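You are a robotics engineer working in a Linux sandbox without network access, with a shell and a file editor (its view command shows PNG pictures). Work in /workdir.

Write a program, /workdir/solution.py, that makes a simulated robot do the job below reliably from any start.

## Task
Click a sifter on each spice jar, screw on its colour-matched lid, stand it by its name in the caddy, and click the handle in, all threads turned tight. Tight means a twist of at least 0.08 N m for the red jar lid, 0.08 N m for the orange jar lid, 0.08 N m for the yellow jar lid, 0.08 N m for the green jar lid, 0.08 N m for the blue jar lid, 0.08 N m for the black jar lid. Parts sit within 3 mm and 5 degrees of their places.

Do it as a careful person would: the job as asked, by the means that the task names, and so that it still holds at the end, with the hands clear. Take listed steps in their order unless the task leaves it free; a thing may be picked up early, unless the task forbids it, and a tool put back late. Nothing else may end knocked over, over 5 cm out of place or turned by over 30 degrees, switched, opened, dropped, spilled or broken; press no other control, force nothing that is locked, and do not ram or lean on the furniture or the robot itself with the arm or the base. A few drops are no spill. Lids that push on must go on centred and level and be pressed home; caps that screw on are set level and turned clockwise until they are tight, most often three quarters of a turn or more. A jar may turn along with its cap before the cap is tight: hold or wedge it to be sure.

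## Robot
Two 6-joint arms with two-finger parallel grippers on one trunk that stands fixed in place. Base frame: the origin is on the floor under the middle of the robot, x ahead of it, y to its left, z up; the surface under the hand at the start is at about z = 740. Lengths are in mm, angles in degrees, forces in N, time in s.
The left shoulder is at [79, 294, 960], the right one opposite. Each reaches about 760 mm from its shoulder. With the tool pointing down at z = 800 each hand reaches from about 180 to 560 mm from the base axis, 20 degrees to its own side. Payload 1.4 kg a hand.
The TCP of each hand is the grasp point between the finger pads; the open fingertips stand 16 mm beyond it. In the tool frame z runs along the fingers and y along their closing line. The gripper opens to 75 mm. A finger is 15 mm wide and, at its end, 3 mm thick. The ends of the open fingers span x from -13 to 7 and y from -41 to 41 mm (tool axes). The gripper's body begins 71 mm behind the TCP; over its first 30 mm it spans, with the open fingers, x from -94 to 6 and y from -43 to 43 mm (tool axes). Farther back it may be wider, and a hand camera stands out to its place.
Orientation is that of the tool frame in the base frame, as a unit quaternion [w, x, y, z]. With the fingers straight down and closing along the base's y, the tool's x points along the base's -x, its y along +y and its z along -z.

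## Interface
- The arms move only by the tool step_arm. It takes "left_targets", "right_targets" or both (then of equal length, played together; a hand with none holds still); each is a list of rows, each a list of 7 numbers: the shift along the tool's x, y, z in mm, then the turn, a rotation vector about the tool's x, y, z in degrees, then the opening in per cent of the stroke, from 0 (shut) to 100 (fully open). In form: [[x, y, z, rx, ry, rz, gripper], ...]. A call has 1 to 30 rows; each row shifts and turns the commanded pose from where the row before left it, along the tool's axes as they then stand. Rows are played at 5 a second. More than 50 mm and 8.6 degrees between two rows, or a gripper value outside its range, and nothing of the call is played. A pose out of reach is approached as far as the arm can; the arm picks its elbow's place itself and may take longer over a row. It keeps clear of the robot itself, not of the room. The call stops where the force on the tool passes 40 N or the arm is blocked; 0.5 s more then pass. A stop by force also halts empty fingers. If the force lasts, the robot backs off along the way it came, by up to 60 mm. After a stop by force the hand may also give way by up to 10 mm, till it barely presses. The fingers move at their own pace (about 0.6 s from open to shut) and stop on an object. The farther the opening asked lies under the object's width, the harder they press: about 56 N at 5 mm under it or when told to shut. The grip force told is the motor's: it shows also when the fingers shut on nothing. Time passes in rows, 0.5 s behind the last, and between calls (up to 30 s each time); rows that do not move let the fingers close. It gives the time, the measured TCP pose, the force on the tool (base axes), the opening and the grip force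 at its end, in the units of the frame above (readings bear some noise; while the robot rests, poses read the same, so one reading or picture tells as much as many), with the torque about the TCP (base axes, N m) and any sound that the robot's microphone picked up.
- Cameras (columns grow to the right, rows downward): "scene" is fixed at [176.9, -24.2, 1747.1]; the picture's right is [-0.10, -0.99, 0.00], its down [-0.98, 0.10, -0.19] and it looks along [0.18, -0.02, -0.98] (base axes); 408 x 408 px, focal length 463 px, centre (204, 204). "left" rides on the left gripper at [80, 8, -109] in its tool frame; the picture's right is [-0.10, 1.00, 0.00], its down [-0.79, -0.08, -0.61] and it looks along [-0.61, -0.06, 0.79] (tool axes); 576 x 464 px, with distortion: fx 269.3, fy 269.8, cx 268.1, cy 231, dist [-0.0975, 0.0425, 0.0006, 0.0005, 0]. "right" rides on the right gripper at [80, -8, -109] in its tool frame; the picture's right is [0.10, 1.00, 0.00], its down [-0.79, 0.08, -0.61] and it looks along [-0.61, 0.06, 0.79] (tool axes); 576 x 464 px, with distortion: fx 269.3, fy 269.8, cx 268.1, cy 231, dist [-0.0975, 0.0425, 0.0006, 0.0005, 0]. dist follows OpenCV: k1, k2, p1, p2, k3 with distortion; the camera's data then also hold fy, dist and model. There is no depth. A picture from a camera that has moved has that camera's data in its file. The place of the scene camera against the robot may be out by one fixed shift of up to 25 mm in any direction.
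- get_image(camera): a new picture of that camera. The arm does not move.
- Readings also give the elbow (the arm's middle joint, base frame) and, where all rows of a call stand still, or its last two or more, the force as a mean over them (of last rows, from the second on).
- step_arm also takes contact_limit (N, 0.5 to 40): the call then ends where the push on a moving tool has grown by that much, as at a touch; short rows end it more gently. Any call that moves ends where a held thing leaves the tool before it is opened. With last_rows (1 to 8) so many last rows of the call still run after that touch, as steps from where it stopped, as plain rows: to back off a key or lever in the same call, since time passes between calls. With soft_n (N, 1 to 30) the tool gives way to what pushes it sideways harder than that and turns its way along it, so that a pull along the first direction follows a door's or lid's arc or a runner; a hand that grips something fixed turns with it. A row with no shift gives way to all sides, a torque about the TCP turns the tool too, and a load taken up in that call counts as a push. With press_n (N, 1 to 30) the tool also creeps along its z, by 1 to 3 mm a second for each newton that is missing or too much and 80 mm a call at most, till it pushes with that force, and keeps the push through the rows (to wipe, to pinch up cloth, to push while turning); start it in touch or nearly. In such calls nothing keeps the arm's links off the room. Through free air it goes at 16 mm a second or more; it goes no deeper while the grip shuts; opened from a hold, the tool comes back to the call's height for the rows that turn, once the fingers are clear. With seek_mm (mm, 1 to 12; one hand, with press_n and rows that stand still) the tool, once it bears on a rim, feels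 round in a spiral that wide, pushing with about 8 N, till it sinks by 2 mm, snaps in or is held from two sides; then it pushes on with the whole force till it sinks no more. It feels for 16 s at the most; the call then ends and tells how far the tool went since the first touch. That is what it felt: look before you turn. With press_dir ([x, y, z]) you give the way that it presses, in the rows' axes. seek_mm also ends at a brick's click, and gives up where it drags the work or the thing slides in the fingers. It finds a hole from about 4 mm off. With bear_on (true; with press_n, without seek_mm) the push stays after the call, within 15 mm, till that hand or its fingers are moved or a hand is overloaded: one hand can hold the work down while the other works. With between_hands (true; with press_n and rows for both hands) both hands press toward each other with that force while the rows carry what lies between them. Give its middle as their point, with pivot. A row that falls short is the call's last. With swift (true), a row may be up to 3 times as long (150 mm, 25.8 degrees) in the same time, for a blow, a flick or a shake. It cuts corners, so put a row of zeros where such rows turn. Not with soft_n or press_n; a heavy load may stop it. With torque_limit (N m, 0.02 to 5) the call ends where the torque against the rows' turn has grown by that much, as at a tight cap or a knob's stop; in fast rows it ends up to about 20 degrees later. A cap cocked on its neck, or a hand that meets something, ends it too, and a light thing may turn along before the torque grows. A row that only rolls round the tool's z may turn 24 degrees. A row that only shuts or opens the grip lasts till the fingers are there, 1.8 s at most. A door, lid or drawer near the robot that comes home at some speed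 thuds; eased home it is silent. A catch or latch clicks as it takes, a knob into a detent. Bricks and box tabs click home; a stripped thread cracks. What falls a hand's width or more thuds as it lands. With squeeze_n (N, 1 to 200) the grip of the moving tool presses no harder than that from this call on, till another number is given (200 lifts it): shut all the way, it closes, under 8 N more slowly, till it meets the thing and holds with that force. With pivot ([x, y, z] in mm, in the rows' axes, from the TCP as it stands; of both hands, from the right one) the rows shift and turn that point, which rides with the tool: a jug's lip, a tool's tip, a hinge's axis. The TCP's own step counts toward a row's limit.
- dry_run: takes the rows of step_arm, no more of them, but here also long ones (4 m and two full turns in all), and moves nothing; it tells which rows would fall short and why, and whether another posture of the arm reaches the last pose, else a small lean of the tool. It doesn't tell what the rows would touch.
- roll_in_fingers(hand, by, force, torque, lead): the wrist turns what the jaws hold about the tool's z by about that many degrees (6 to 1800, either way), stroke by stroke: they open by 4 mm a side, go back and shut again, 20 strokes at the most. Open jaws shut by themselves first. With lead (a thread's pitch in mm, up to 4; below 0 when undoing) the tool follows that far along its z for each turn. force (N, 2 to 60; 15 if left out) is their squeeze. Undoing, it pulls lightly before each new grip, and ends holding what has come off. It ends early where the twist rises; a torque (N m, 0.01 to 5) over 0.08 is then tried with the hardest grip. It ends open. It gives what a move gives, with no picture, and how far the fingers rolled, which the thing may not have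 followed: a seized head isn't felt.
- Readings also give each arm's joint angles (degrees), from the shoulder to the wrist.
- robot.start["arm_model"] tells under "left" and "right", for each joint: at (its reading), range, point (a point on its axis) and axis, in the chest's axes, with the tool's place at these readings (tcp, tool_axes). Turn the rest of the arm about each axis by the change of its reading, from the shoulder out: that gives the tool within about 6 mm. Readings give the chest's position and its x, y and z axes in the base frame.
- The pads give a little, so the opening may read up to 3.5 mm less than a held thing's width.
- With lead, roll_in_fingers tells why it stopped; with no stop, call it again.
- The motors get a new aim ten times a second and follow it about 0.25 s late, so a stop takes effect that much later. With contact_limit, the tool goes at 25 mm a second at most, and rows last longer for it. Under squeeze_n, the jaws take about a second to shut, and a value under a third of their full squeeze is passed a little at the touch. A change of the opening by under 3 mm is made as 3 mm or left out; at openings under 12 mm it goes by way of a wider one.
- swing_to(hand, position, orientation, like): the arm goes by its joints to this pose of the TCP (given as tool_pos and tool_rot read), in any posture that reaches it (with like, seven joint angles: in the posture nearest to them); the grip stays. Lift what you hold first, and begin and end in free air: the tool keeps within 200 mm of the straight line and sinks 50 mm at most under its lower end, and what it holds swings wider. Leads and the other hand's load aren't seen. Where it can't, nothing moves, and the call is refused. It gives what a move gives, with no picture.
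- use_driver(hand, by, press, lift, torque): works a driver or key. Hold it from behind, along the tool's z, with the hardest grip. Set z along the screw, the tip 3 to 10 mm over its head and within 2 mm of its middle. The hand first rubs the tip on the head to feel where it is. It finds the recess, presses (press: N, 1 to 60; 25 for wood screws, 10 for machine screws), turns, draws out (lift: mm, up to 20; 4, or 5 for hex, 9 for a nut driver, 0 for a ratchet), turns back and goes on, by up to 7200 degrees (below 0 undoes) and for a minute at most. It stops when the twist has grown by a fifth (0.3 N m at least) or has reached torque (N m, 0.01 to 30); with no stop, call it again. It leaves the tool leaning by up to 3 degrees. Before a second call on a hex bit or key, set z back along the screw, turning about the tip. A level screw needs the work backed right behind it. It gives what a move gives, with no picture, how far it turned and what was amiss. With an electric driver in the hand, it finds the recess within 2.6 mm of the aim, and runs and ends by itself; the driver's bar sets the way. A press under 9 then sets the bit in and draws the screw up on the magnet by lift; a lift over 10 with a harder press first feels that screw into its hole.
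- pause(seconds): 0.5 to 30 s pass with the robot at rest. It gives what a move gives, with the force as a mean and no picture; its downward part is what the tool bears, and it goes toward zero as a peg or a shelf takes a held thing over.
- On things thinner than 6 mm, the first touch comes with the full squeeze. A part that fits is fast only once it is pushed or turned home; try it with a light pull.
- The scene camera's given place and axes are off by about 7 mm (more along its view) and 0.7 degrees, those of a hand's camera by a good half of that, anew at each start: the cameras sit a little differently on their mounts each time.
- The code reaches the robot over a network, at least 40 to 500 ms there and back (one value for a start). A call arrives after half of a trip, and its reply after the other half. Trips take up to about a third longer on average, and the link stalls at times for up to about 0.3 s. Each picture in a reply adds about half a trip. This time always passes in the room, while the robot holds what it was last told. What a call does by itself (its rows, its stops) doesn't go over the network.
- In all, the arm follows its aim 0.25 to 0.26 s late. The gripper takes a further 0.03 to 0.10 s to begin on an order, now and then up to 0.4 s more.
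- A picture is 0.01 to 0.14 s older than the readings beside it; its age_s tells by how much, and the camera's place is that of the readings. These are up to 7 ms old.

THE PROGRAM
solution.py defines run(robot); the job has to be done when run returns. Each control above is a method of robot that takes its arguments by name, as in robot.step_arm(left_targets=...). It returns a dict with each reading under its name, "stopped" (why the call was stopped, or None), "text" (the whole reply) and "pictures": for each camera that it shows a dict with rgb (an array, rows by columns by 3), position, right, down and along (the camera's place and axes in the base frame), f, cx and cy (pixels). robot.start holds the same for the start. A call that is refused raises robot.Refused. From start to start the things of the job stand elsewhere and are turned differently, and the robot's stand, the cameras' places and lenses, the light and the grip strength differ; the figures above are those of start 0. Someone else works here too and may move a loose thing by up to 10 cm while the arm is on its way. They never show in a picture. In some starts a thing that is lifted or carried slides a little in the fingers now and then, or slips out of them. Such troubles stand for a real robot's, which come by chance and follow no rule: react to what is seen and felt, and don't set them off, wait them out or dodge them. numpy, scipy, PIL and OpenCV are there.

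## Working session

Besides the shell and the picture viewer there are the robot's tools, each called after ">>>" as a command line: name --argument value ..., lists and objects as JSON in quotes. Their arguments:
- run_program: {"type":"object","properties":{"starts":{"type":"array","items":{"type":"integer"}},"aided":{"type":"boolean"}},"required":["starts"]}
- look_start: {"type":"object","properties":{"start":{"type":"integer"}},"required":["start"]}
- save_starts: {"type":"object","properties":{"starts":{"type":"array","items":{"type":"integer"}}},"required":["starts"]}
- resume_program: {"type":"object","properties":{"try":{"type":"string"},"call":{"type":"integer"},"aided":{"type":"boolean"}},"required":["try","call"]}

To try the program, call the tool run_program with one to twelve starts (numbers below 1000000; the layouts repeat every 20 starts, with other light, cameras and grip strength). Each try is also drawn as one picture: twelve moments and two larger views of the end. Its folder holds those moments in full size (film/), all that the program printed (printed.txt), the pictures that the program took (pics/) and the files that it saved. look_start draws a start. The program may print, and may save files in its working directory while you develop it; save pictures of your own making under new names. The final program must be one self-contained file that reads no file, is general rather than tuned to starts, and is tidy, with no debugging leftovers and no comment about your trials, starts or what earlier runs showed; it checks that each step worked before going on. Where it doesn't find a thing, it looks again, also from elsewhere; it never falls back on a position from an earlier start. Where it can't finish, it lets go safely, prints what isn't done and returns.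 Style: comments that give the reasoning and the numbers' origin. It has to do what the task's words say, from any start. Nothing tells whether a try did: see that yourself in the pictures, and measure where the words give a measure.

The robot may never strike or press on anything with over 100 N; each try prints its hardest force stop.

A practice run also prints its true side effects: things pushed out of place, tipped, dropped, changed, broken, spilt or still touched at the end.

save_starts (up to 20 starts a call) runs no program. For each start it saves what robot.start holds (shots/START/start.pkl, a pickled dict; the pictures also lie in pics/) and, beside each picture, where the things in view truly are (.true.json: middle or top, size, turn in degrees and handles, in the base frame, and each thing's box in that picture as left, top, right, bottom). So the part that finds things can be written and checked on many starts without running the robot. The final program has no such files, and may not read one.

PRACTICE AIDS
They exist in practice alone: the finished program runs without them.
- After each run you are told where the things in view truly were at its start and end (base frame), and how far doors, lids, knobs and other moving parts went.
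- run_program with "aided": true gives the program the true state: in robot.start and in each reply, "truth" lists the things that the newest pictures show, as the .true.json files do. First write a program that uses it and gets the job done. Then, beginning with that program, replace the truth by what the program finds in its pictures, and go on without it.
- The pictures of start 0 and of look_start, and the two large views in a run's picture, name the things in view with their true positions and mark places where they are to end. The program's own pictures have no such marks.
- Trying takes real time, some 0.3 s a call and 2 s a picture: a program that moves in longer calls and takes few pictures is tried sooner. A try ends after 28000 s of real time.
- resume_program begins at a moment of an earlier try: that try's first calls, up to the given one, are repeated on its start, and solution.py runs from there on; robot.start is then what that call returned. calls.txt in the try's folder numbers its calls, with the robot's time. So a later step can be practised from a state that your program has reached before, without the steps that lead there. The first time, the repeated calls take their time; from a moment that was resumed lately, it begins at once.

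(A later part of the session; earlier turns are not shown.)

```bash
cd /workdir; ls -R runs/003_start0 | head -40; cat runs/003_start0/calls.txt; grep -v -E "^(left|right)_(tool|ft|torque|grip|joint|elbow|mean)|^chest" runs/003_start0/printed.txt | cut -c1-420; grep -n "^truth" runs/003_start0/printed.txt | grep -o '"name": "[a-z ]*"' | sort | uniq -c
```

```text
runs/003_start0:
calls.txt
film
film.png
pics
printed.txt
solution.py

runs/003_start0/film:
00_0s.png
01_0s.png
02_2s.png
03_2s.png
04_2s.png
05_2s.png
06_8s.png
07_8s.png
08_8s.png
09_8s.png
10_8s.png
11_8s.png

runs/003_start0/pics:
000_left.json
000_left.png
000_right.json
000_right.png
000_scene.json
000_scene.png
002_scene.json
002_scene.png
006_left.json
006_left.png
1 1.6 s step_arm
2 1.8 s get_image
3 2.2 s dry_run
4 3.5 s pause
5 4.6 s swing_to
6 4.8 s get_image
7 6.2 s step_arm
8 8.4 s roll_in_fingers
/workdir/runs/003_start0 ['.link', 'solution.py', 'printed.txt', 'pics'] True 2 3.13.15 (main, Aug  5 2026, 12:25:43) [GCC 15.3.0]
['Refused', 'start']
== start pics ['scene', 'right', 'left'] keys ['stopped', 'text', 'clock', 'left_tool_pos', 'left_tool_rot', 'left_ft_force', 'left_torque', 'left_grip_width', 'left_grip_force', 'left_joint angles', 'left_elbow', 'right_tool_pos', 'right_tool_rot', 'right_ft_force', 'right_torque', 'right_grip_width', 'right_grip_force', 'right_joint angles', 'right_elbow', 'chest position', 'chest axes', 'truth', 'pictures', 'arm_m
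clock: 0.0
truth [{"name": "spice caddy", "centre": [507.0, -5.0, 755.0], "size": [204.0, 160.0, 30.0], "yaw": 75.0, "tilt": 0, "foot_top_z": [740.0, 770.0]}, {"name": "paprika jar", "centre": [531.0, -250.0, 780.0], "size": [45.0, 45.0, 80.0], "yaw": -115.0, "tilt": 0, "foot_top_z": [740.0, 820.0]}, {"name": "cayenne jar", "centre": [397.0, -361.0, 780.0], "size": [45.0, 45.0, 80.0], "yaw": -12.0, "tilt": 0, "foot_top_z": [740
== step pics [] keys ['stopped', 'text', 'clock', 'left_tool_pos', 'left_tool_rot', 'left_ft_force', 'left_torque', 'left_grip_width', 'left_grip_force', 'left_joint angles', 'left_elbow', 'right_tool_pos', 'right_tool_rot', 'right_ft_force', 'right_torque', 'right_grip_width', 'right_grip_force', 'right_joint angles', 'right_elbow', "left joints allow a turn about the tool's z of", "right joints allow a turn about t
clock: 1.6
left joints allow a turn about the tool's z of: [130.0, -110.0]
right joints allow a turn about the tool's z of: [120.0, -130.0]
1.3560454845428467
== img pics ['scene'] keys ['stopped', 'text', 'taken', 'truth', 'pictures']
taken
truth [{"name": "spice caddy", "centre": [507.0, -5.0, 755.0], "size": [204.0, 160.0, 30.0], "yaw": 75.0, "tilt": 0, "foot_top_z": [740.0, 770.0]}, {"name": "paprika jar", "centre": [531.0, -250.0, 780.0], "size": [45.0, 45.0, 80.0], "yaw": -115.0, "tilt": 0, "foot_top_z": [740.0, 820.0]}, {"name": "cayenne jar", "centre": [397.0, -361.0, 780.0], "size": [45.0, 45.0, 80.0], "yaw": -12.0, "tilt": 0, "foot_top_z": [740
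0.7861740589141846
== dry pics [] keys ['stopped', 'text', 'left hand would fall short', 'pictures']
left hand would fall short: row 1 (row 1: joint 4 at its end (1 is at the shoulder); short by 263.0 mm and 0.0 degrees; no clear posture reaches the last pose from here)
0.371509313583374
== pause pics [] keys ['stopped', 'text', 'clock', 'left_tool_pos', 'left_tool_rot', 'left_ft_force', 'left_mean force', 'left_torque', 'left_grip_width', 'left_grip_force', 'left_joint angles', 'left_elbow', 'right_tool_pos', 'right_tool_rot', 'right_ft_force', 'right_mean force', 'right_torque', 'right_grip_width', 'right_grip_force', 'right_joint angles', 'right_elbow', 'chest position', 'chest axes', 'pictures']
clock: 3.5
1.0541470050811768
== swing pics [] keys ['stopped', 'text', 'clock', 'left_tool_pos', 'left_tool_rot', 'left_ft_force', 'left_torque', 'left_grip_width', 'left_grip_force', 'left_joint angles', 'left_elbow', 'right_tool_pos', 'right_tool_rot', 'right_ft_force', 'right_torque', 'right_grip_width', 'right_grip_force', 'right_joint angles', 'right_elbow', 'chest position', 'chest axes', 'pictures']
clock: 4.6
0.8161959648132324
== img pics ['left'] keys ['stopped', 'text', 'taken', 'pictures']
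taken
1.2953431606292725
== step pics [] keys ['stopped', 'text', 'clock', 'left_tool_pos', 'left_tool_rot', 'left_ft_force', 'left_mean force', 'left_torque', 'left_grip_width', 'left_grip_force', 'left_joint angles', 'left_elbow', 'right_tool_pos', 'right_tool_rot', 'right_ft_force', 'right_mean force', 'right_torque', 'right_grip_width', 'right_grip_force', 'right_joint angles', 'right_elbow', "left joints allow a turn about the tool's z 
clock: 6.2
left joints allow a turn about the tool's z of: [140.0, -100.0]
1.0691063404083252
== roll pics [] keys ['stopped', 'text', 'clock', 'left_tool_pos', 'left_tool_rot', 'left_ft_force', 'left_mean force', 'left_torque', 'left_grip_width', 'left_grip_force', 'left_joint angles', 'left_elbow', 'right_tool_pos', 'right_tool_rot', 'right_ft_force', 'right_mean force', 'right_torque', 'right_grip_width', 'right_grip_force', 'right_joint angles', 'right_elbow', 'chest position', 'chest axes', 'fingers roll
clock: 8.4
fingers rolled: 0.0
strokes: 0
stopped: the jaws are shut, and hold nothing
1.7376983165740967
      2 "name": "cayenne jar"
      2 "name": "curry jar"
      2 "name": "garlic jar"
      2 "name": "green jar lid"
      2 "name": "orange jar lid"
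      2 "name": "paprika jar"
      2 "name": "pepper jar"
      2 "name": "red jar lid"
     10 "name": "sifter"
      2 "name": "spice caddy"
      2 "name": "thyme jar"
      2 "name": "yellow jar lid"
```

```bash
cd /workdir
cat > kin0.py <<'E'
import pickle, numpy as np
from scipy.spatial.transform import Rotation as Rot
np.set_printoptions(precision=2,suppress=True,linewidth=200)
J=[0,1,3,4,5,6]
def zero_model(m):
    at=np.array(m['at'])[J]; P=np.array(m['point'])[J]; A=np.array(m['axis'])[J]; A/=np.linalg.norm(A,axis=1)[:,None]
    tcp=np.array(m['tcp']); R=np.array(m['tool_axes']).T
    P=P.copy()
    for i in range(6):
        r=Rot.from_rotvec(-np.radians(at[i])*A[i]).as_matrix()
        for k in range(i+1,6):
            P[k]=r@(P[k]-P[i])+P[i]; A[k]=r@A[k]
        tcp=r@(tcp-P[i])+P[i]; R=r@R
    return P,A,tcp,R
for s in (0,1,5,12):
    d=pickle.load(open(f'shots/{s}/start.pkl','rb'))
    for h in ('left','right'):
        P,A,t,R=zero_model(d['arm_model'][h])
        print(s,h,P.ravel(),A.ravel() if s==0 else '',t,R.ravel() if s==0 else '')
E
python3 kin0.py
```

```text
0 left [ 60.   300.   -40.9   79.99 299.94  -0.    79.96 299.99 264.    20.01 299.92 509.03 -19.48 299.92 583.03  20.   264.61 583.12] [ 0.  0. -1. -0.  1.  0. -0.  1. -0. -0.  1. -0. -1. -0.  0. -0.  1. -0.] [ 64.02 133.68 583.05] [ 1.  0.  0.  0.  0. -1. -0.  1.  0.]
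0 right [  60.   -300.    -40.9    80.   -300.02    0.     79.97 -299.96  264.03   20.02 -299.93  509.1   -19.46 -299.97  583.09   20.04 -264.65  583.16] [ 0.  0.  1.  0.  1.  0.  0.  1. -0.  0.  1.  0.  1. -0. -0.  0.  1. -0.] [  64.04 -133.67  583.14] [ 1.  0.  0. -0. -0.  1. -0. -1. -0.]
1 left [ 60.   300.   -40.9   80.04 299.97   0.    80.01 300.01 263.96  19.99 299.93 508.93 -19.49 300.   582.9   19.97 264.67 582.86]  [ 64.01 133.68 582.93] 
1 right [  60.   -300.    -40.9    80.02 -299.92    0.     80.   -299.93  264.03   20.02 -299.97  509.03  -19.49 -300.06  583.03   20.07 -264.75  582.97]  [  64.04 -133.69  582.98] 
5 left [ 60.   300.   -40.9   79.98 300.01   0.    80.02 299.94 263.97  20.02 299.99 508.98 -19.46 299.96 582.91  20.01 264.59 582.93]  [ 64.04 133.65 582.91] 
5 right [  60.   -300.    -40.9    80.03 -299.98    0.     79.99 -300.01  263.97   19.96 -300.03  509.01  -19.49 -300.    583.02   19.98 -264.71  583.02]  [  63.97 -133.74  583.08] 
12 left [ 60.   300.   -40.9   79.98 299.98   0.    80.05 299.96 263.99  20.   299.95 508.92 -19.51 299.91 582.91  20.   264.59 583.01]  [ 64.09 133.56 583.  ] 
12 right [  60.   -300.    -40.9    79.98 -299.97    0.     79.95 -300.    263.96   19.92 -299.97  508.95  -19.66 -300.03  582.95   19.9  -264.72  582.93]  [  63.85 -133.7   582.88] 
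```

```bash
cd /workdir; cat > devlib.py <<'E'
import numpy as np, pickle, cv2, time
from scipy.spatial.transform import Rotation as Rot
np.set_printoptions(precision=2,suppress=True,linewidth=200)
SIDE={'left':1,'right':-1}
LIM=np.array([[-148,173],[-88,118],[2,175],[-88,88],[2,178],[-118,118]],float)
def rv(v): return Rot.from_rotvec(np.radians(v)).as_matrix()
def vr(R): return np.degrees(Rot.from_matrix(R).as_rotvec())
def q2R(q): return Rot.from_quat([q[1],q[2],q[3],q[0]]).as_matrix()
def R2q(R):
    q=Rot.from_matrix(R).as_quat(); return [float(q[3]),float(q[0]),float(q[1]),float(q[2])]
DOWN=np.diag([-1.,1,-1])
def tool_R(yaw,pitch=0,lean=0):
    # yaw: heading of the camera's view; pitch>0: fingers point forward
    return rv([0,0,yaw])@rv([0,-pitch,0])@rv([lean,0,0])@DOWN
def chain(h):
    s=SIDE[h]
    P=np.array([[60,300*s,919],[80,300*s,960],[80,300*s,1224],[20,300*s,1469],[20,300*s,1543],[20,300*s,1543]],float)
    A=np.array([[0,0,-s],[0,1,0],[0,1,0],[0,1,0],[-s,0,0],[0,1,0]],float)
    return P,A,np.array([64,133.7*s,1543.]),np.array([[1,0,0],[0,0,-s],[0,s,0]],float)
def fk(h,q,full=False):
    P,A,t,R0=chain(h); R=np.eye(3); p=np.zeros(3); Ps=[];As=[];Fr=[]
    for i in range(6):
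        Ps.append(R@P[i]+p); As.append(R@A[i])
        r=rv(A[i]*q[i]); p=R@(P[i]-r@P[i])+p; R=R@r; Fr.append((R,p))
    if full: return R@t+p,R@R0,np.array(Ps),np.array(As),Fr
    return R@t+p,R@R0
def ik(h,p,R):
    s=SIDE[h]; W=p-166.3*R[:,2]-44*R[:,0]-[60,300*s,960]
    az=np.arctan2(W[1],W[0]); e=np.array([np.cos(az),np.sin(az),0]); n=np.array([-e[1],e[0],0])
    z=R[:,2]; pit=np.arctan2(z@e,z[2])%(2*np.pi)
    r=W@e-20-74*np.sin(pit); hh=W[2]-74*np.cos(pit)
    L1,L2=264,np.hypot(60,245); d=np.hypot(r,hh)
    c=(d*d-L1*L1-L2*L2)/(2*L1*L2)
    if abs(c)>1: return None
    b=np.arccos(c); q2=np.arctan2(r,hh)-np.arctan2(L2*np.sin(b),L1+L2*np.cos(b)); q3=b+np.arctan2(60,245)
    q=np.degrees([-s*az,q2,q3,pit-q2-q3,np.pi/2+s*np.arcsin(np.clip(z@n,-1,1)),0])
    _,R5=fk(h,q); M=R5.T@R; q[5]=-s*np.degrees(np.arctan2(M[1,0],M[0,0]))
    return q
def margin(q): return -99 if q is None else min((q-LIM[:,0]).min(),(LIM[:,1]-q).min(),q[2]-13.8)
def joints(r,h): return np.array(r[h+'_joint angles'])[[0,1,3,4,5,6]]
def pose(r,h): return np.array(r[h+'_tool_pos'],float),q2R(r[h+'_tool_rot'])
def rows_between(p0,R0,p1,R1,g,step=40,ang=8):
    w=vr(R0.T@R1); n=int(max(1,np.ceil(np.linalg.norm(p1-p0)/step),np.ceil(np.linalg.norm(w)/ang)))
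    rows=[];R=R0
    for i in range(n):
        rows.append([*map(float,R.T@(p1-p0)/n),*map(float,w/n),g]); R=R@rv(w/n)
    return rows
class Rec:
    def __init__(s,robot):
        s.robot=robot; s.last=robot.start; s.log=[]; s.n=0
        s.cmd={h:pose(robot.start,h) for h in SIDE}; s.g={h:100 for h in SIDE}
        s.log.append(dict(kind='start',r={k:v for k,v in robot.start.items()}))
    def call(s,name,**kw):
        r=getattr(s.robot,name)(**kw); s.n+=1
        if 'clock' in r: s.last=r
        s.log.append(dict(kind=name,n=s.n,kw=kw,r=r,last=s.last,cmd=dict(s.cmd)))
        return r
    def move(s,h,p,R,g=None,still=0,step=40,ang=8,**kw):
        if g is not None: s.g[h]=g
        p=np.array(p,float)
        rows=rows_between(*s.cmd[h],p,R,s.g[h],step,ang)+[[0]*6+[s.g[h]]]*still
        s.cmd[h]=(p,R)
        for i in range(0,len(rows),30):
            r=s.call('step_arm',**{h+'_targets':rows[i:i+30]},**kw)
            if r['stopped']:
                s.cmd[h]=pose(r,h); break
        return r
    def grip(s,h,g,**kw):
        s.g[h]=g; return s.call('step_arm',**{h+'_targets':[[0]*6+[g]]},**kw)
    def pic(s,c): return s.call('get_image',camera=c)['pictures'][c]
    def save(s): pickle.dump(s.log,open('log.pkl','wb'))
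if __name__=='__main__':
    for st in (0,5):
        d=pickle.load(open(f'shots/{st}/start.pkl','rb'))
        for h in SIDE:
            q=joints(d,h); p,R=fk(h,q); print(p-pose(d,h)[0],vr(R.T@pose(d,h)[1]))
    for h in SIDE:
        q=np.array([20,30,80,40,70,33.]); print(ik(h,*fk(h,q)))
E
python3 devlib.py
cat > solution.py <<'E'
import sys; sys.path.insert(0,'/workdir')
from devlib import *
def run(robot):
    B=Rec(robot); rng=np.random.default_rng(1)
    park={'left':np.array([250,450,1000.]),'right':np.array([250,-450,1000.])}
    for h in SIDE: B.move(h,park[h],DOWN)
    B.pic('scene')
    for h in SIDE:
        s=SIDE[h]; k=0
        while k<22:
            p=np.array([rng.uniform(280,500),s*rng.uniform(-60,200),rng.uniform(890,980)])
            az=np.degrees(np.arctan2(p[1]-300*s,p[0]-60))
            R=rv([0,0,az])@rv([0,-rng.uniform(-10,40),0])@rv([rng.uniform(-15,15),0,0])@DOWN@rv([0,0,rng.uniform(-60,60)])
            if margin(ik(h,p,R))<8: continue
            k+=1
            r=B.move(h,p,R,still=2)
            if r['stopped']: print(r['stopped'])
            B.pic(h)
        for i in range(3): B.grip(h,100)
        B.grip(h,50); B.pic(h); B.grip(h,0); B.pic(h); B.grip(h,100)
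        B.move(h,park[h],DOWN)
    B.save()
E
```

```text
[ 0.36 -0.21  0.02] [-0.04  0.05  0.01]
[-0.13  0.09  0.27] [ 0.03  0.03 -0.03]
[-0.01  0.38  0.09] [ 0.08 -0.07  0.03]
[-0.08  0.11  0.38] [0.08 0.07 0.  ]
[20. 30. 80. 40. 70. 33.]
[20. 30. 80. 40. 70. 33.]
```

>>> run_program --starts '[0,11]' --aided true

```text
start 0: the program ran to its end; ended at 146 s after 109 calls; force stops 0; side effects: none; picture: runs/004_start0/film.png
truly, at the start (base frame, mm): spice caddy middle [507.0, -5.0, 755.0], turned 75.0 degrees; paprika jar middle [531.0, -250.0, 780.0], turned -115.0 degrees; cayenne jar middle [397.0, -361.0, 780.0], turned -12.0 degrees; curry jar middle [343.0, -175.0, 780.0], turned 26.0 degrees; thyme jar middle [531.0, -175.0, 780.0], turned -115.0 degrees; garlic jar middle [438.0, -244.0, 780.0], turned -80.0 degrees; pepper jar middle [593.0, -334.0, 780.0], turned -76.0 degrees; sifter middle [343.0, -101.0, 745.0], turned -4.0 degrees; red jar lid middle [382.0, 246.0, 751.0], turned 167.0 degrees; sifter middle [283.0, -103.0, 745.0], turned -78.0 degrees; orange jar lid middle [492.0, 251.0, 751.0], turned 24.0 degrees; sifter middle [214.0, -76.0, 745.0], turned -71.0 degrees; yellow jar lid middle [312.0, 104.0, 751.0], turned 27.0 degrees; sifter middle [344.0, -38.0, 745.0], turned -86.0 degrees; green jar lid middle [390.0, 163.0, 751.0], turned 0.0 degrees; sifter middle [251.0, 3.0, 745.0], turned -86.0 degrees
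truly, at the end (base frame, mm): spice caddy middle [507.0, -5.0, 755.0], turned 75.0 degrees; paprika jar middle [531.0, -250.0, 780.0], turned -115.0 degrees; cayenne jar middle [397.0, -361.0, 780.0], turned -12.0 degrees; curry jar middle [343.0, -175.0, 780.0], turned 26.0 degrees; thyme jar middle [531.0, -175.0, 780.0], turned -115.0 degrees; garlic jar middle [438.0, -244.0, 780.0], turned -80.0 degrees; pepper jar middle [593.0, -334.0, 780.0], turned -76.0 degrees; sifter middle [343.0, -101.0, 745.0], turned -4.0 degrees; red jar lid middle [382.0, 246.0, 751.0], turned 167.0 degrees; sifter middle [283.0, -103.0, 745.0], turned -78.0 degrees; orange jar lid middle [492.0, 251.0, 751.0], turned 24.0 degrees; sifter middle [214.0, -76.0, 745.0], turned -71.0 degrees; yellow jar lid middle [312.0, 104.0, 751.0], turned 27.0 degrees; sifter middle [344.0, -38.0, 745.0], turned -86.0 degrees; green jar lid middle [390.0, 163.0, 751.0], turned 0.0 degrees; sifter middle [251.0, 3.0, 745.0], turned -86.0 degrees

start 11: the program ran to its end; ended at 165 s after 109 calls; force stops 0; side effects: none; picture: runs/004_start11/film.png
truly, at the start (base frame, mm): spice caddy middle [455.0, 39.0, 755.0], turned -171.0 degrees; paprika jar middle [531.0, -202.0, 780.0], turned 153.0 degrees; cayenne jar middle [317.0, -310.0, 780.0], turned -169.0 degrees; curry jar middle [391.0, -143.0, 780.0], turned -177.0 degrees; thyme jar middle [539.0, -110.0, 780.0], turned -113.0 degrees; garlic jar middle [409.0, -292.0, 780.0], turned 73.0 degrees; pepper jar middle [517.0, -283.0, 780.0], turned 174.0 degrees; sifter middle [251.0, -171.0, 745.0], turned -54.0 degrees; red jar lid middle [366.0, 272.0, 751.0], turned 13.0 degrees; sifter middle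 [221.0, -61.0, 745.0], turned -78.0 degrees; orange jar lid middle [435.0, 273.0, 751.0], turned -95.0 degrees; sifter middle [198.0, 61.0, 745.0], turned -94.0 degrees; yellow jar lid middle [245.0, 214.0, 751.0], turned 139.0 degrees; sifter middle [326.0, -154.0, 745.0], turned -26.0 degrees; green jar lid middle [390.0, 187.0, 751.0], turned -117.0 degrees; sifter middle [300.0, -85.0, 745.0], turned -27.0 degrees
truly, at the end (base frame, mm): spice caddy middle [455.0, 39.0, 755.0], turned -171.0 degrees; paprika jar middle [531.0, -202.0, 780.0], turned 153.0 degrees; cayenne jar middle [317.0, -310.0, 780.0], turned -169.0 degrees; curry jar middle [391.0, -143.0, 780.0], turned -177.0 degrees; thyme jar middle [539.0, -110.0, 780.0], turned -113.0 degrees; garlic jar middle [409.0, -292.0, 780.0], turned 73.0 degrees; pepper jar middle [517.0, -283.0, 780.0], turned 174.0 degrees; sifter middle [251.0, -171.0, 745.0], turned -54.0 degrees; red jar lid middle [366.0, 272.0, 751.0], turned 13.0 degrees; sifter middle [221.0, -61.0, 745.0], turned -78.0 degrees; orange jar lid middle [435.0, 273.0, 751.0], turned -95.0 degrees; sifter middle [198.0, 61.0, 745.0], turned -94.0 degrees; yellow jar lid middle [245.0, 214.0, 751.0], turned 139.0 degrees; sifter middle [326.0, -154.0, 745.0], turned -26.0 degrees; green jar lid middle [390.0, 187.0, 751.0], turned -117.0 degrees; sifter middle [300.0, -85.0, 745.0], turned -27.0 degrees
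```

```bash
cd /workdir; cat > an1.py <<'E'
from devlib import *
import sys
L=pickle.load(open('runs/004_start0/log.pkl','rb'))
ims=[]
for e in L:
    if e['kind']=='step_arm':
        h='left' if 'left_targets' in e['kw'] else 'right'
        p,R=pose(e['r'],h); cp,cR=e['cmd'][h]
        if e['n']<62: print(e['n'],h,'err',p-cp,vr(R@cR.T),'fk',(fk(h,joints(e['r'],h))[0]-p).round(1),'F',e['r'].get(h+'_mean force'))
    if e['kind']=='get_image':
        for c,p in e['r']['pictures'].items():
            if c!='scene': ims.append(p['rgb'][:,:,::-1])
sel=[ims[i] for i in (0,1,2,22,23,25,26,27,28)]
cv2.imwrite('v/a.png',np.vstack([np.hstack(sel[i:i+3]) for i in (0,3,6)]))
E
python3 an1.py
```

```text
1 left err [-0.3 -0.2  0.2] [0.69 0.   0.  ] fk [-0.1 -0.   0. ] F None
2 right err [-5.2  1.4 -0.8] [-0.23  0.57 -0.11] fk [0.2 0.3 0.1] F None
4 left err [0.9  0.98 2.73] [-0.23 -0.49  0.05] fk [-0.3  0.1 -0.1] F [-0.37, 0.62, 1.03]
6 left err [-0.14  1.91  0.11] [ 0.33 -0.42  0.51] fk [ 0.2 -0.   0.2] F [-2.39, 1.21, -0.61]
8 left err [0.04 1.1  1.77] [-0.5  -0.05  0.43] fk [ 0.   0.2 -0.3] F [-1.65, 2.13, -0.61]
10 left err [-2.44 -2.63 -5.21] [ 0.66  0.57 -0.75] fk [ 0.1 -0.1 -0.4] F [1.93, -2.94, 0.31]
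12 left err [ 2.09 -2.73 -0.44] [-0.02 -0.31 -0.79] fk [-0.1 -0.2 -0.2] F [0.12, -0.27, -0.22]
14 left err [-0.45  0.77  2.71] [ 0.23 -0.68 -0.61] fk [-0.2  0.1  0.1] F [-3.27, 2.82, -1.27]
16 left err [0.06 0.2  0.2 ] [0.53 0.57 0.21] fk [ 0.  -0.1  0.2] F [1.32, -0.89, 1.07]
18 left err [0.71 2.3  1.93] [-0.22 -0.14 -0.42] fk [-0.2 -0.3  0.4] F [-0.61, 1.58, -0.64]
20 left err [-0.79  0.16  2.29] [ 0.01 -0.75 -0.26] fk [ 0.2 -0.1 -0.1] F [-1.57, 1.54, -0.9]
22 left err [ 1.75 -0.53  0.05] [0.37 0.3  0.33] fk [-0.   0.2  0. ] F [1.08, -0.72, 0.76]
24 left err [ 0.6   1.98 -0.14] [-0.15 -0.24 -0.36] fk [-0.3  0.2 -0.5] F [-0.93, 1.23, -0.94]
26 left err [-0.33  0.28  1.22] [ 0.59 -0.79 -0.73] fk [-0.  -0.1  0.3] F [-2.34, 0.92, -0.65]
28 left err [1.26 1.76 1.56] [ 0.02 -0.26  0.69] fk [-0.2  0.3 -0.3] F [-2.48, 2.05, -0.83]
30 left err [-1.47 -1.21 -7.4 ] [0.2  1.26 0.15] fk [-0.2 -0.3  0. ] F [1.21, -0.92, 0.37]
32 left err [-0.12  0.61 -2.04] [ 0.83 -0.12 -0.63] fk [-0.3 -0.1 -0.3] F [2.25, -0.95, 0.46]
34 left err [-0.53 -1.52 -2.85] [ 0.23  0.69 -0.56] fk [-0.1 -0.3 -0.2] F [1.46, -0.65, 0.72]
36 left err [1.21 3.27 3.43] [-0.2  -0.61  0.92] fk [-0.4 -0.2  0.1] F [-2.68, 1.32, -0.42]
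38 left err [ 0.08  1.15 -2.77] [0.33 0.99 0.24] fk [0.3 0.2 0.2] F [1.1, -1.53, 0.27]
40 left err [-1.46  0.36  1.56] [-0.21 -0.82 -0.88] fk [0.5 0.4 0.1] F [-2.6, 1.46, -0.94]
42 left err [-0.26 -1.74 -1.15] [-0.02  0.42 -0.75] fk [ 0.2 -0.2 -0. ] F [2.25, -1.02, 0.8]
44 left err [-3.73  3.31  1.89] [ 0.06  0.45 -0.34] fk [-0.6  0.1 -0.4] F [-2.09, 2.03, -0.34]
46 left err [-2.61  0.57  3.76] [ 0.37 -0.34  0.47] fk [-0.   0.1 -0.5] F [-1.54, 0.7, 0.23]
48 left err [-2.61  0.67  3.76] [ 0.37 -0.34  0.47] fk [-0.   0.  -0.5] F [-1.22, 0.3, 0.09]
49 left err [-2.51  0.67  3.66] [ 0.37 -0.34  0.47] fk [-0.1  0.  -0.4] F [-0.96, 0.15, 0.36]
50 left err [-2.51  0.67  3.66] [ 0.37 -0.34  0.47] fk [-0.1  0.  -0.4] F [-1.26, 0.38, 0.39]
51 left err [-2.41  0.77  3.26] [ 0.51 -0.27  0.36] fk [-0.2  0.1 -0. ] F [-1.65, 0.48, -0.23]
53 left err [-2.11  0.47  3.76] [ 0.17 -0.39  0.19] fk [-0.  -0.1  0.1] F [-1.18, -0.06, 0.16]
55 left err [-1.81  0.07  3.76] [ 0.17 -0.39  0.19] fk [-0.4  0.3 -0.6] F [-1.36, 0.28, 0.01]
56 left err [-0.4 -2.3 -0.6] [-0.11 -0.34  0.34] fk [ 0.1  0.3 -0.3] F None
57 right err [-4.89 -0.89 -0.28] [0.23 0.57 0.44] fk [-0.  -0.2  0.1] F [-1.58, -1.09, -0.15]
59 right err [ 0.72 -2.05  0.22] [ 0.08 -1.13  0.18] fk [ 0.2 -0.5  0.1] F [-2.41, -2.23, -1.07]
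61 right err [0.05 0.94 0.6 ] [ 0.12  0.37 -0.27] fk [-0.2  0.  -0.2] F [1.43, 0.57, 1.04]
```

View /workdir/v/a.png

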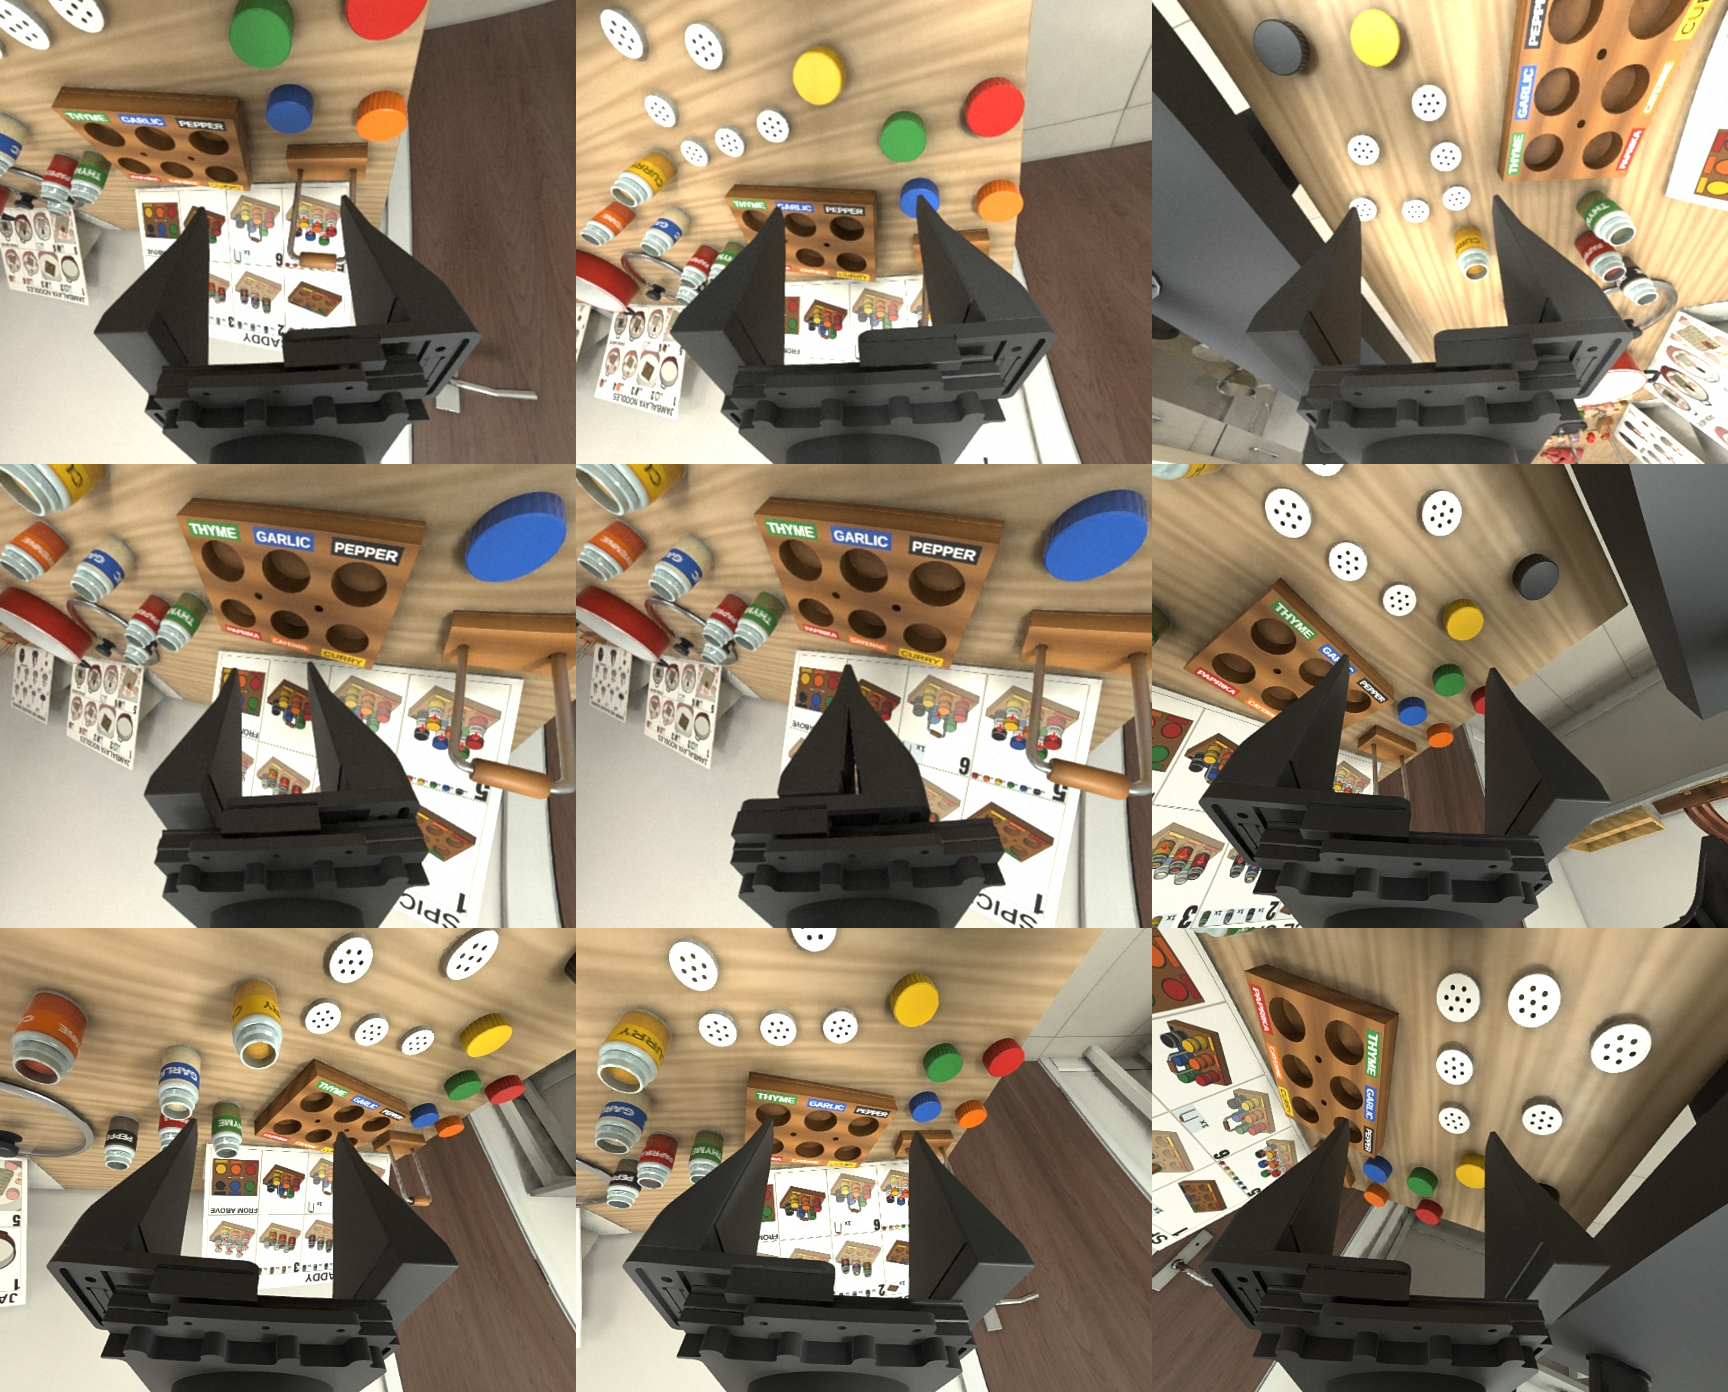

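```bash
cd /workdir; cat > vis0.py <<'E'
from devlib import *
from scipy import ndimage as ndi
from scipy.optimize import least_squares
class Cam:
    def __init__(s,p,pos=None,R=None):
        s.p=p; s.rgb=p['rgb']; s.pos=np.array(p['position'],float) if pos is None else pos
        if R is None:
            R=np.array([p['right'],p['down'],p['along']],float).T; u,_,v=np.linalg.svd(R); R=u@v
        s.R=R; s.K=np.array([[p['f'],0,p['cx']],[0,p.get('fy',p['f']),p['cy']],[0,0,1.]]); s.d=np.array(p.get('dist',np.zeros(5)),float)
    def moved(s,x): return Cam(s.p,s.pos+x[:3],rv(x[3:6])@s.R)
    def proj(s,P):
        c=(np.asarray(P,float)-s.pos)@s.R; z=np.maximum(c[...,2],1e-3); x=c[...,0]/z; y=c[...,1]/z; r=x*x+y*y
        k1,k2,p1,p2,k3=s.d; g=1+r*(k1+r*(k2+r*k3))
        return np.stack([s.K[0,0]*(x*g+2*p1*x*y+p2*(r+2*x*x))+s.K[0,2],s.K[1,1]*(y*g+p1*(r+2*y*y)+2*p2*x*y)+s.K[1,2]],-1)
    def ray(s,uv):
        uv=np.asarray(uv,float); n=cv2.undistortPointsIter(uv.reshape(-1,1,2),s.K,s.d,None,None,(3,30,1e-9)).reshape(-1,2)
        return (np.c_[n,np.ones(len(n))]@s.R.T).reshape(uv.shape[:-1]+(3,))
    def back(s,uv,z):
        d=s.ray(uv); return s.pos+d*((z-s.pos[2])/d[...,2:3])
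    def rect(s,o,ex,ey,w,h,img=None):
        g=np.asarray(o,float)+np.arange(w)[None,:,None]*np.asarray(ex,float)+np.arange(h)[:,None,None]*np.asarray(ey,float)
        uv=s.proj(g).astype(np.float32)
        return cv2.remap(s.rgb if img is None else img,uv[...,0],uv[...,1],cv2.INTER_CUBIC)
def sifters(c):
    im=c.rgb.astype(np.float32); mn=im.min(2); mx=im.max(2); g=im.mean(2)
    m=((mn>150)&(mx-mn<0.16*mx)).astype(np.uint8)
    lab,n=ndi.label(m); out=[]
    for i,sl in enumerate(ndi.find_objects(lab)):
        a=lab[sl]==i+1
        if a.sum()<150 or a.sum()>20000: continue
        f=ndi.binary_fill_holes(a); hl,k=ndi.label(f&~a)
        if k<7: continue
        sz=ndi.sum(hl>0,hl,range(1,k+1)); ids=np.argsort(-sz)[:7]+1; pts=[]
        w=np.clip(np.median(g[sl][a])-g[sl]-12,0,None)
        for j in ids:
            b=ndi.binary_dilation(hl==j); y,x=ndi.center_of_mass(w*b); pts.append([x+sl[1].start,y+sl[0].start])
        pts=np.array(pts)
        if not np.isfinite(pts).all(): continue
        P=c.back(pts,749); d=np.linalg.norm(P-P.mean(0),axis=1); o=np.argsort(d)
        if d[o[0]]>1 or d[o[1]]<7 or d[o[-1]]>14 or d[o[-1]]>1.3*d[o[1]]: continue
        out.append(pts[o])
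    return out
def views(run):
    L=pickle.load(open(f'runs/{run}/log.pkl','rb')); out=[]
    for e in L:
        if e['kind']=='get_image':
            for h,p in e['r']['pictures'].items(): out.append((h,Cam(p),e))
    return L,out
E
cat > an2.py <<'E'
from vis0 import *
L,V=views('004_start0')
T=L[0]['r']['truth']; S=np.array([t['centre'][:2] for t in T if t['name']=='sifter'])
for h,c,e in V[1:]:
    ss=sifters(c); P=[c.back(p,749) for p in ss]
    print(h,len(ss),[ (p[0,:2]-S[np.argmin(np.linalg.norm(S-p[0,:2],axis=1))]).round().tolist()+[round(np.linalg.norm(p[1:]-p[0],axis=1).mean(),1)] for p in P][:4])
h,c,e=V[23]
cv2.imwrite('v/a.png',np.hstack([cv2.resize(V[23][1].rgb[:260,:,::-1],None,fx=2.5,fy=2.5,interpolation=cv2.INTER_CUBIC)]))
cv2.imwrite('v/b.png',np.hstack([cv2.resize(V[27][1].rgb[20:240,0:360,::-1],None,fx=4,fy=4,interpolation=cv2.INTER_CUBIC)]))
E
python3 an2.py | awk 'NR%3==0'
```

```text
left 3 [[2.0, 42.0, np.float64(9.7)], [2.0, -21.0, np.float64(9.7)], [0.0, -27.0, np.float64(9.9)]]
left 6 [[9.0, 51.0, np.float64(9.6)], [10.0, -12.0, np.float64(9.5)], [8.0, -17.0, np.float64(9.7)], [6.0, -11.0, np.float64(9.6)]]
left 2 [[12.0, -17.0, np.float64(9.9)], [10.0, -21.0, np.float64(10.1)]]
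left 3 [[5.0, 66.0, np.float64(9.5)], [4.0, -2.0, np.float64(9.5)], [1.0, -2.0, np.float64(9.5)]]
left 0 []
left 3 [[5.0, 39.0, np.float64(10.2)], [5.0, 28.0, np.float64(10.3)], [1.0, -25.0, np.float64(10.0)]]
left 3 [[4.0, 56.0, np.float64(9.8)], [3.0, -14.0, np.float64(9.9)], [1.0, -17.0, np.float64(10.0)]]
left 0 []
right 5 [[-3.0, 4.0, np.float64(9.7)], [-0.0, 3.0, np.float64(9.7)], [1.0, 5.0, np.float64(9.7)], [-0.0, 7.0, np.float64(9.8)]]
right 5 [[-2.0, 6.0, np.float64(9.7)], [0.0, 7.0, np.float64(9.5)], [-2.0, 77.0, np.float64(9.7)], [0.0, 8.0, np.float64(9.7)]]
right 2 [[1.0, 76.0, np.float64(9.8)], [2.0, 5.0, np.float64(9.7)]]
right 0 []
right 3 [[-3.0, 2.0, np.float64(9.7)], [-4.0, 3.0, np.float64(9.7)], [-8.0, 72.0, np.float64(9.8)]]
right 2 [[-3.0, 78.0, np.float64(9.7)], [-2.0, 8.0, np.float64(9.7)]]
right 2 [[-1.0, 8.0, np.float64(9.6)], [-4.0, 77.0, np.float64(9.8)]]
right 6 [[-2.0, 1.0, np.float64(9.7)], [1.0, 3.0, np.float64(9.7)], [2.0, 6.0, np.float64(9.7)], [0.0, 7.0, np.float64(9.8)]]
scipy/ndimage/_measurements.py:1550: RuntimeWarning: invalid value encountered in scalar divide
  results = [sum_labels(input * grids[dir].astype(float), labels, index) / normalizer
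```

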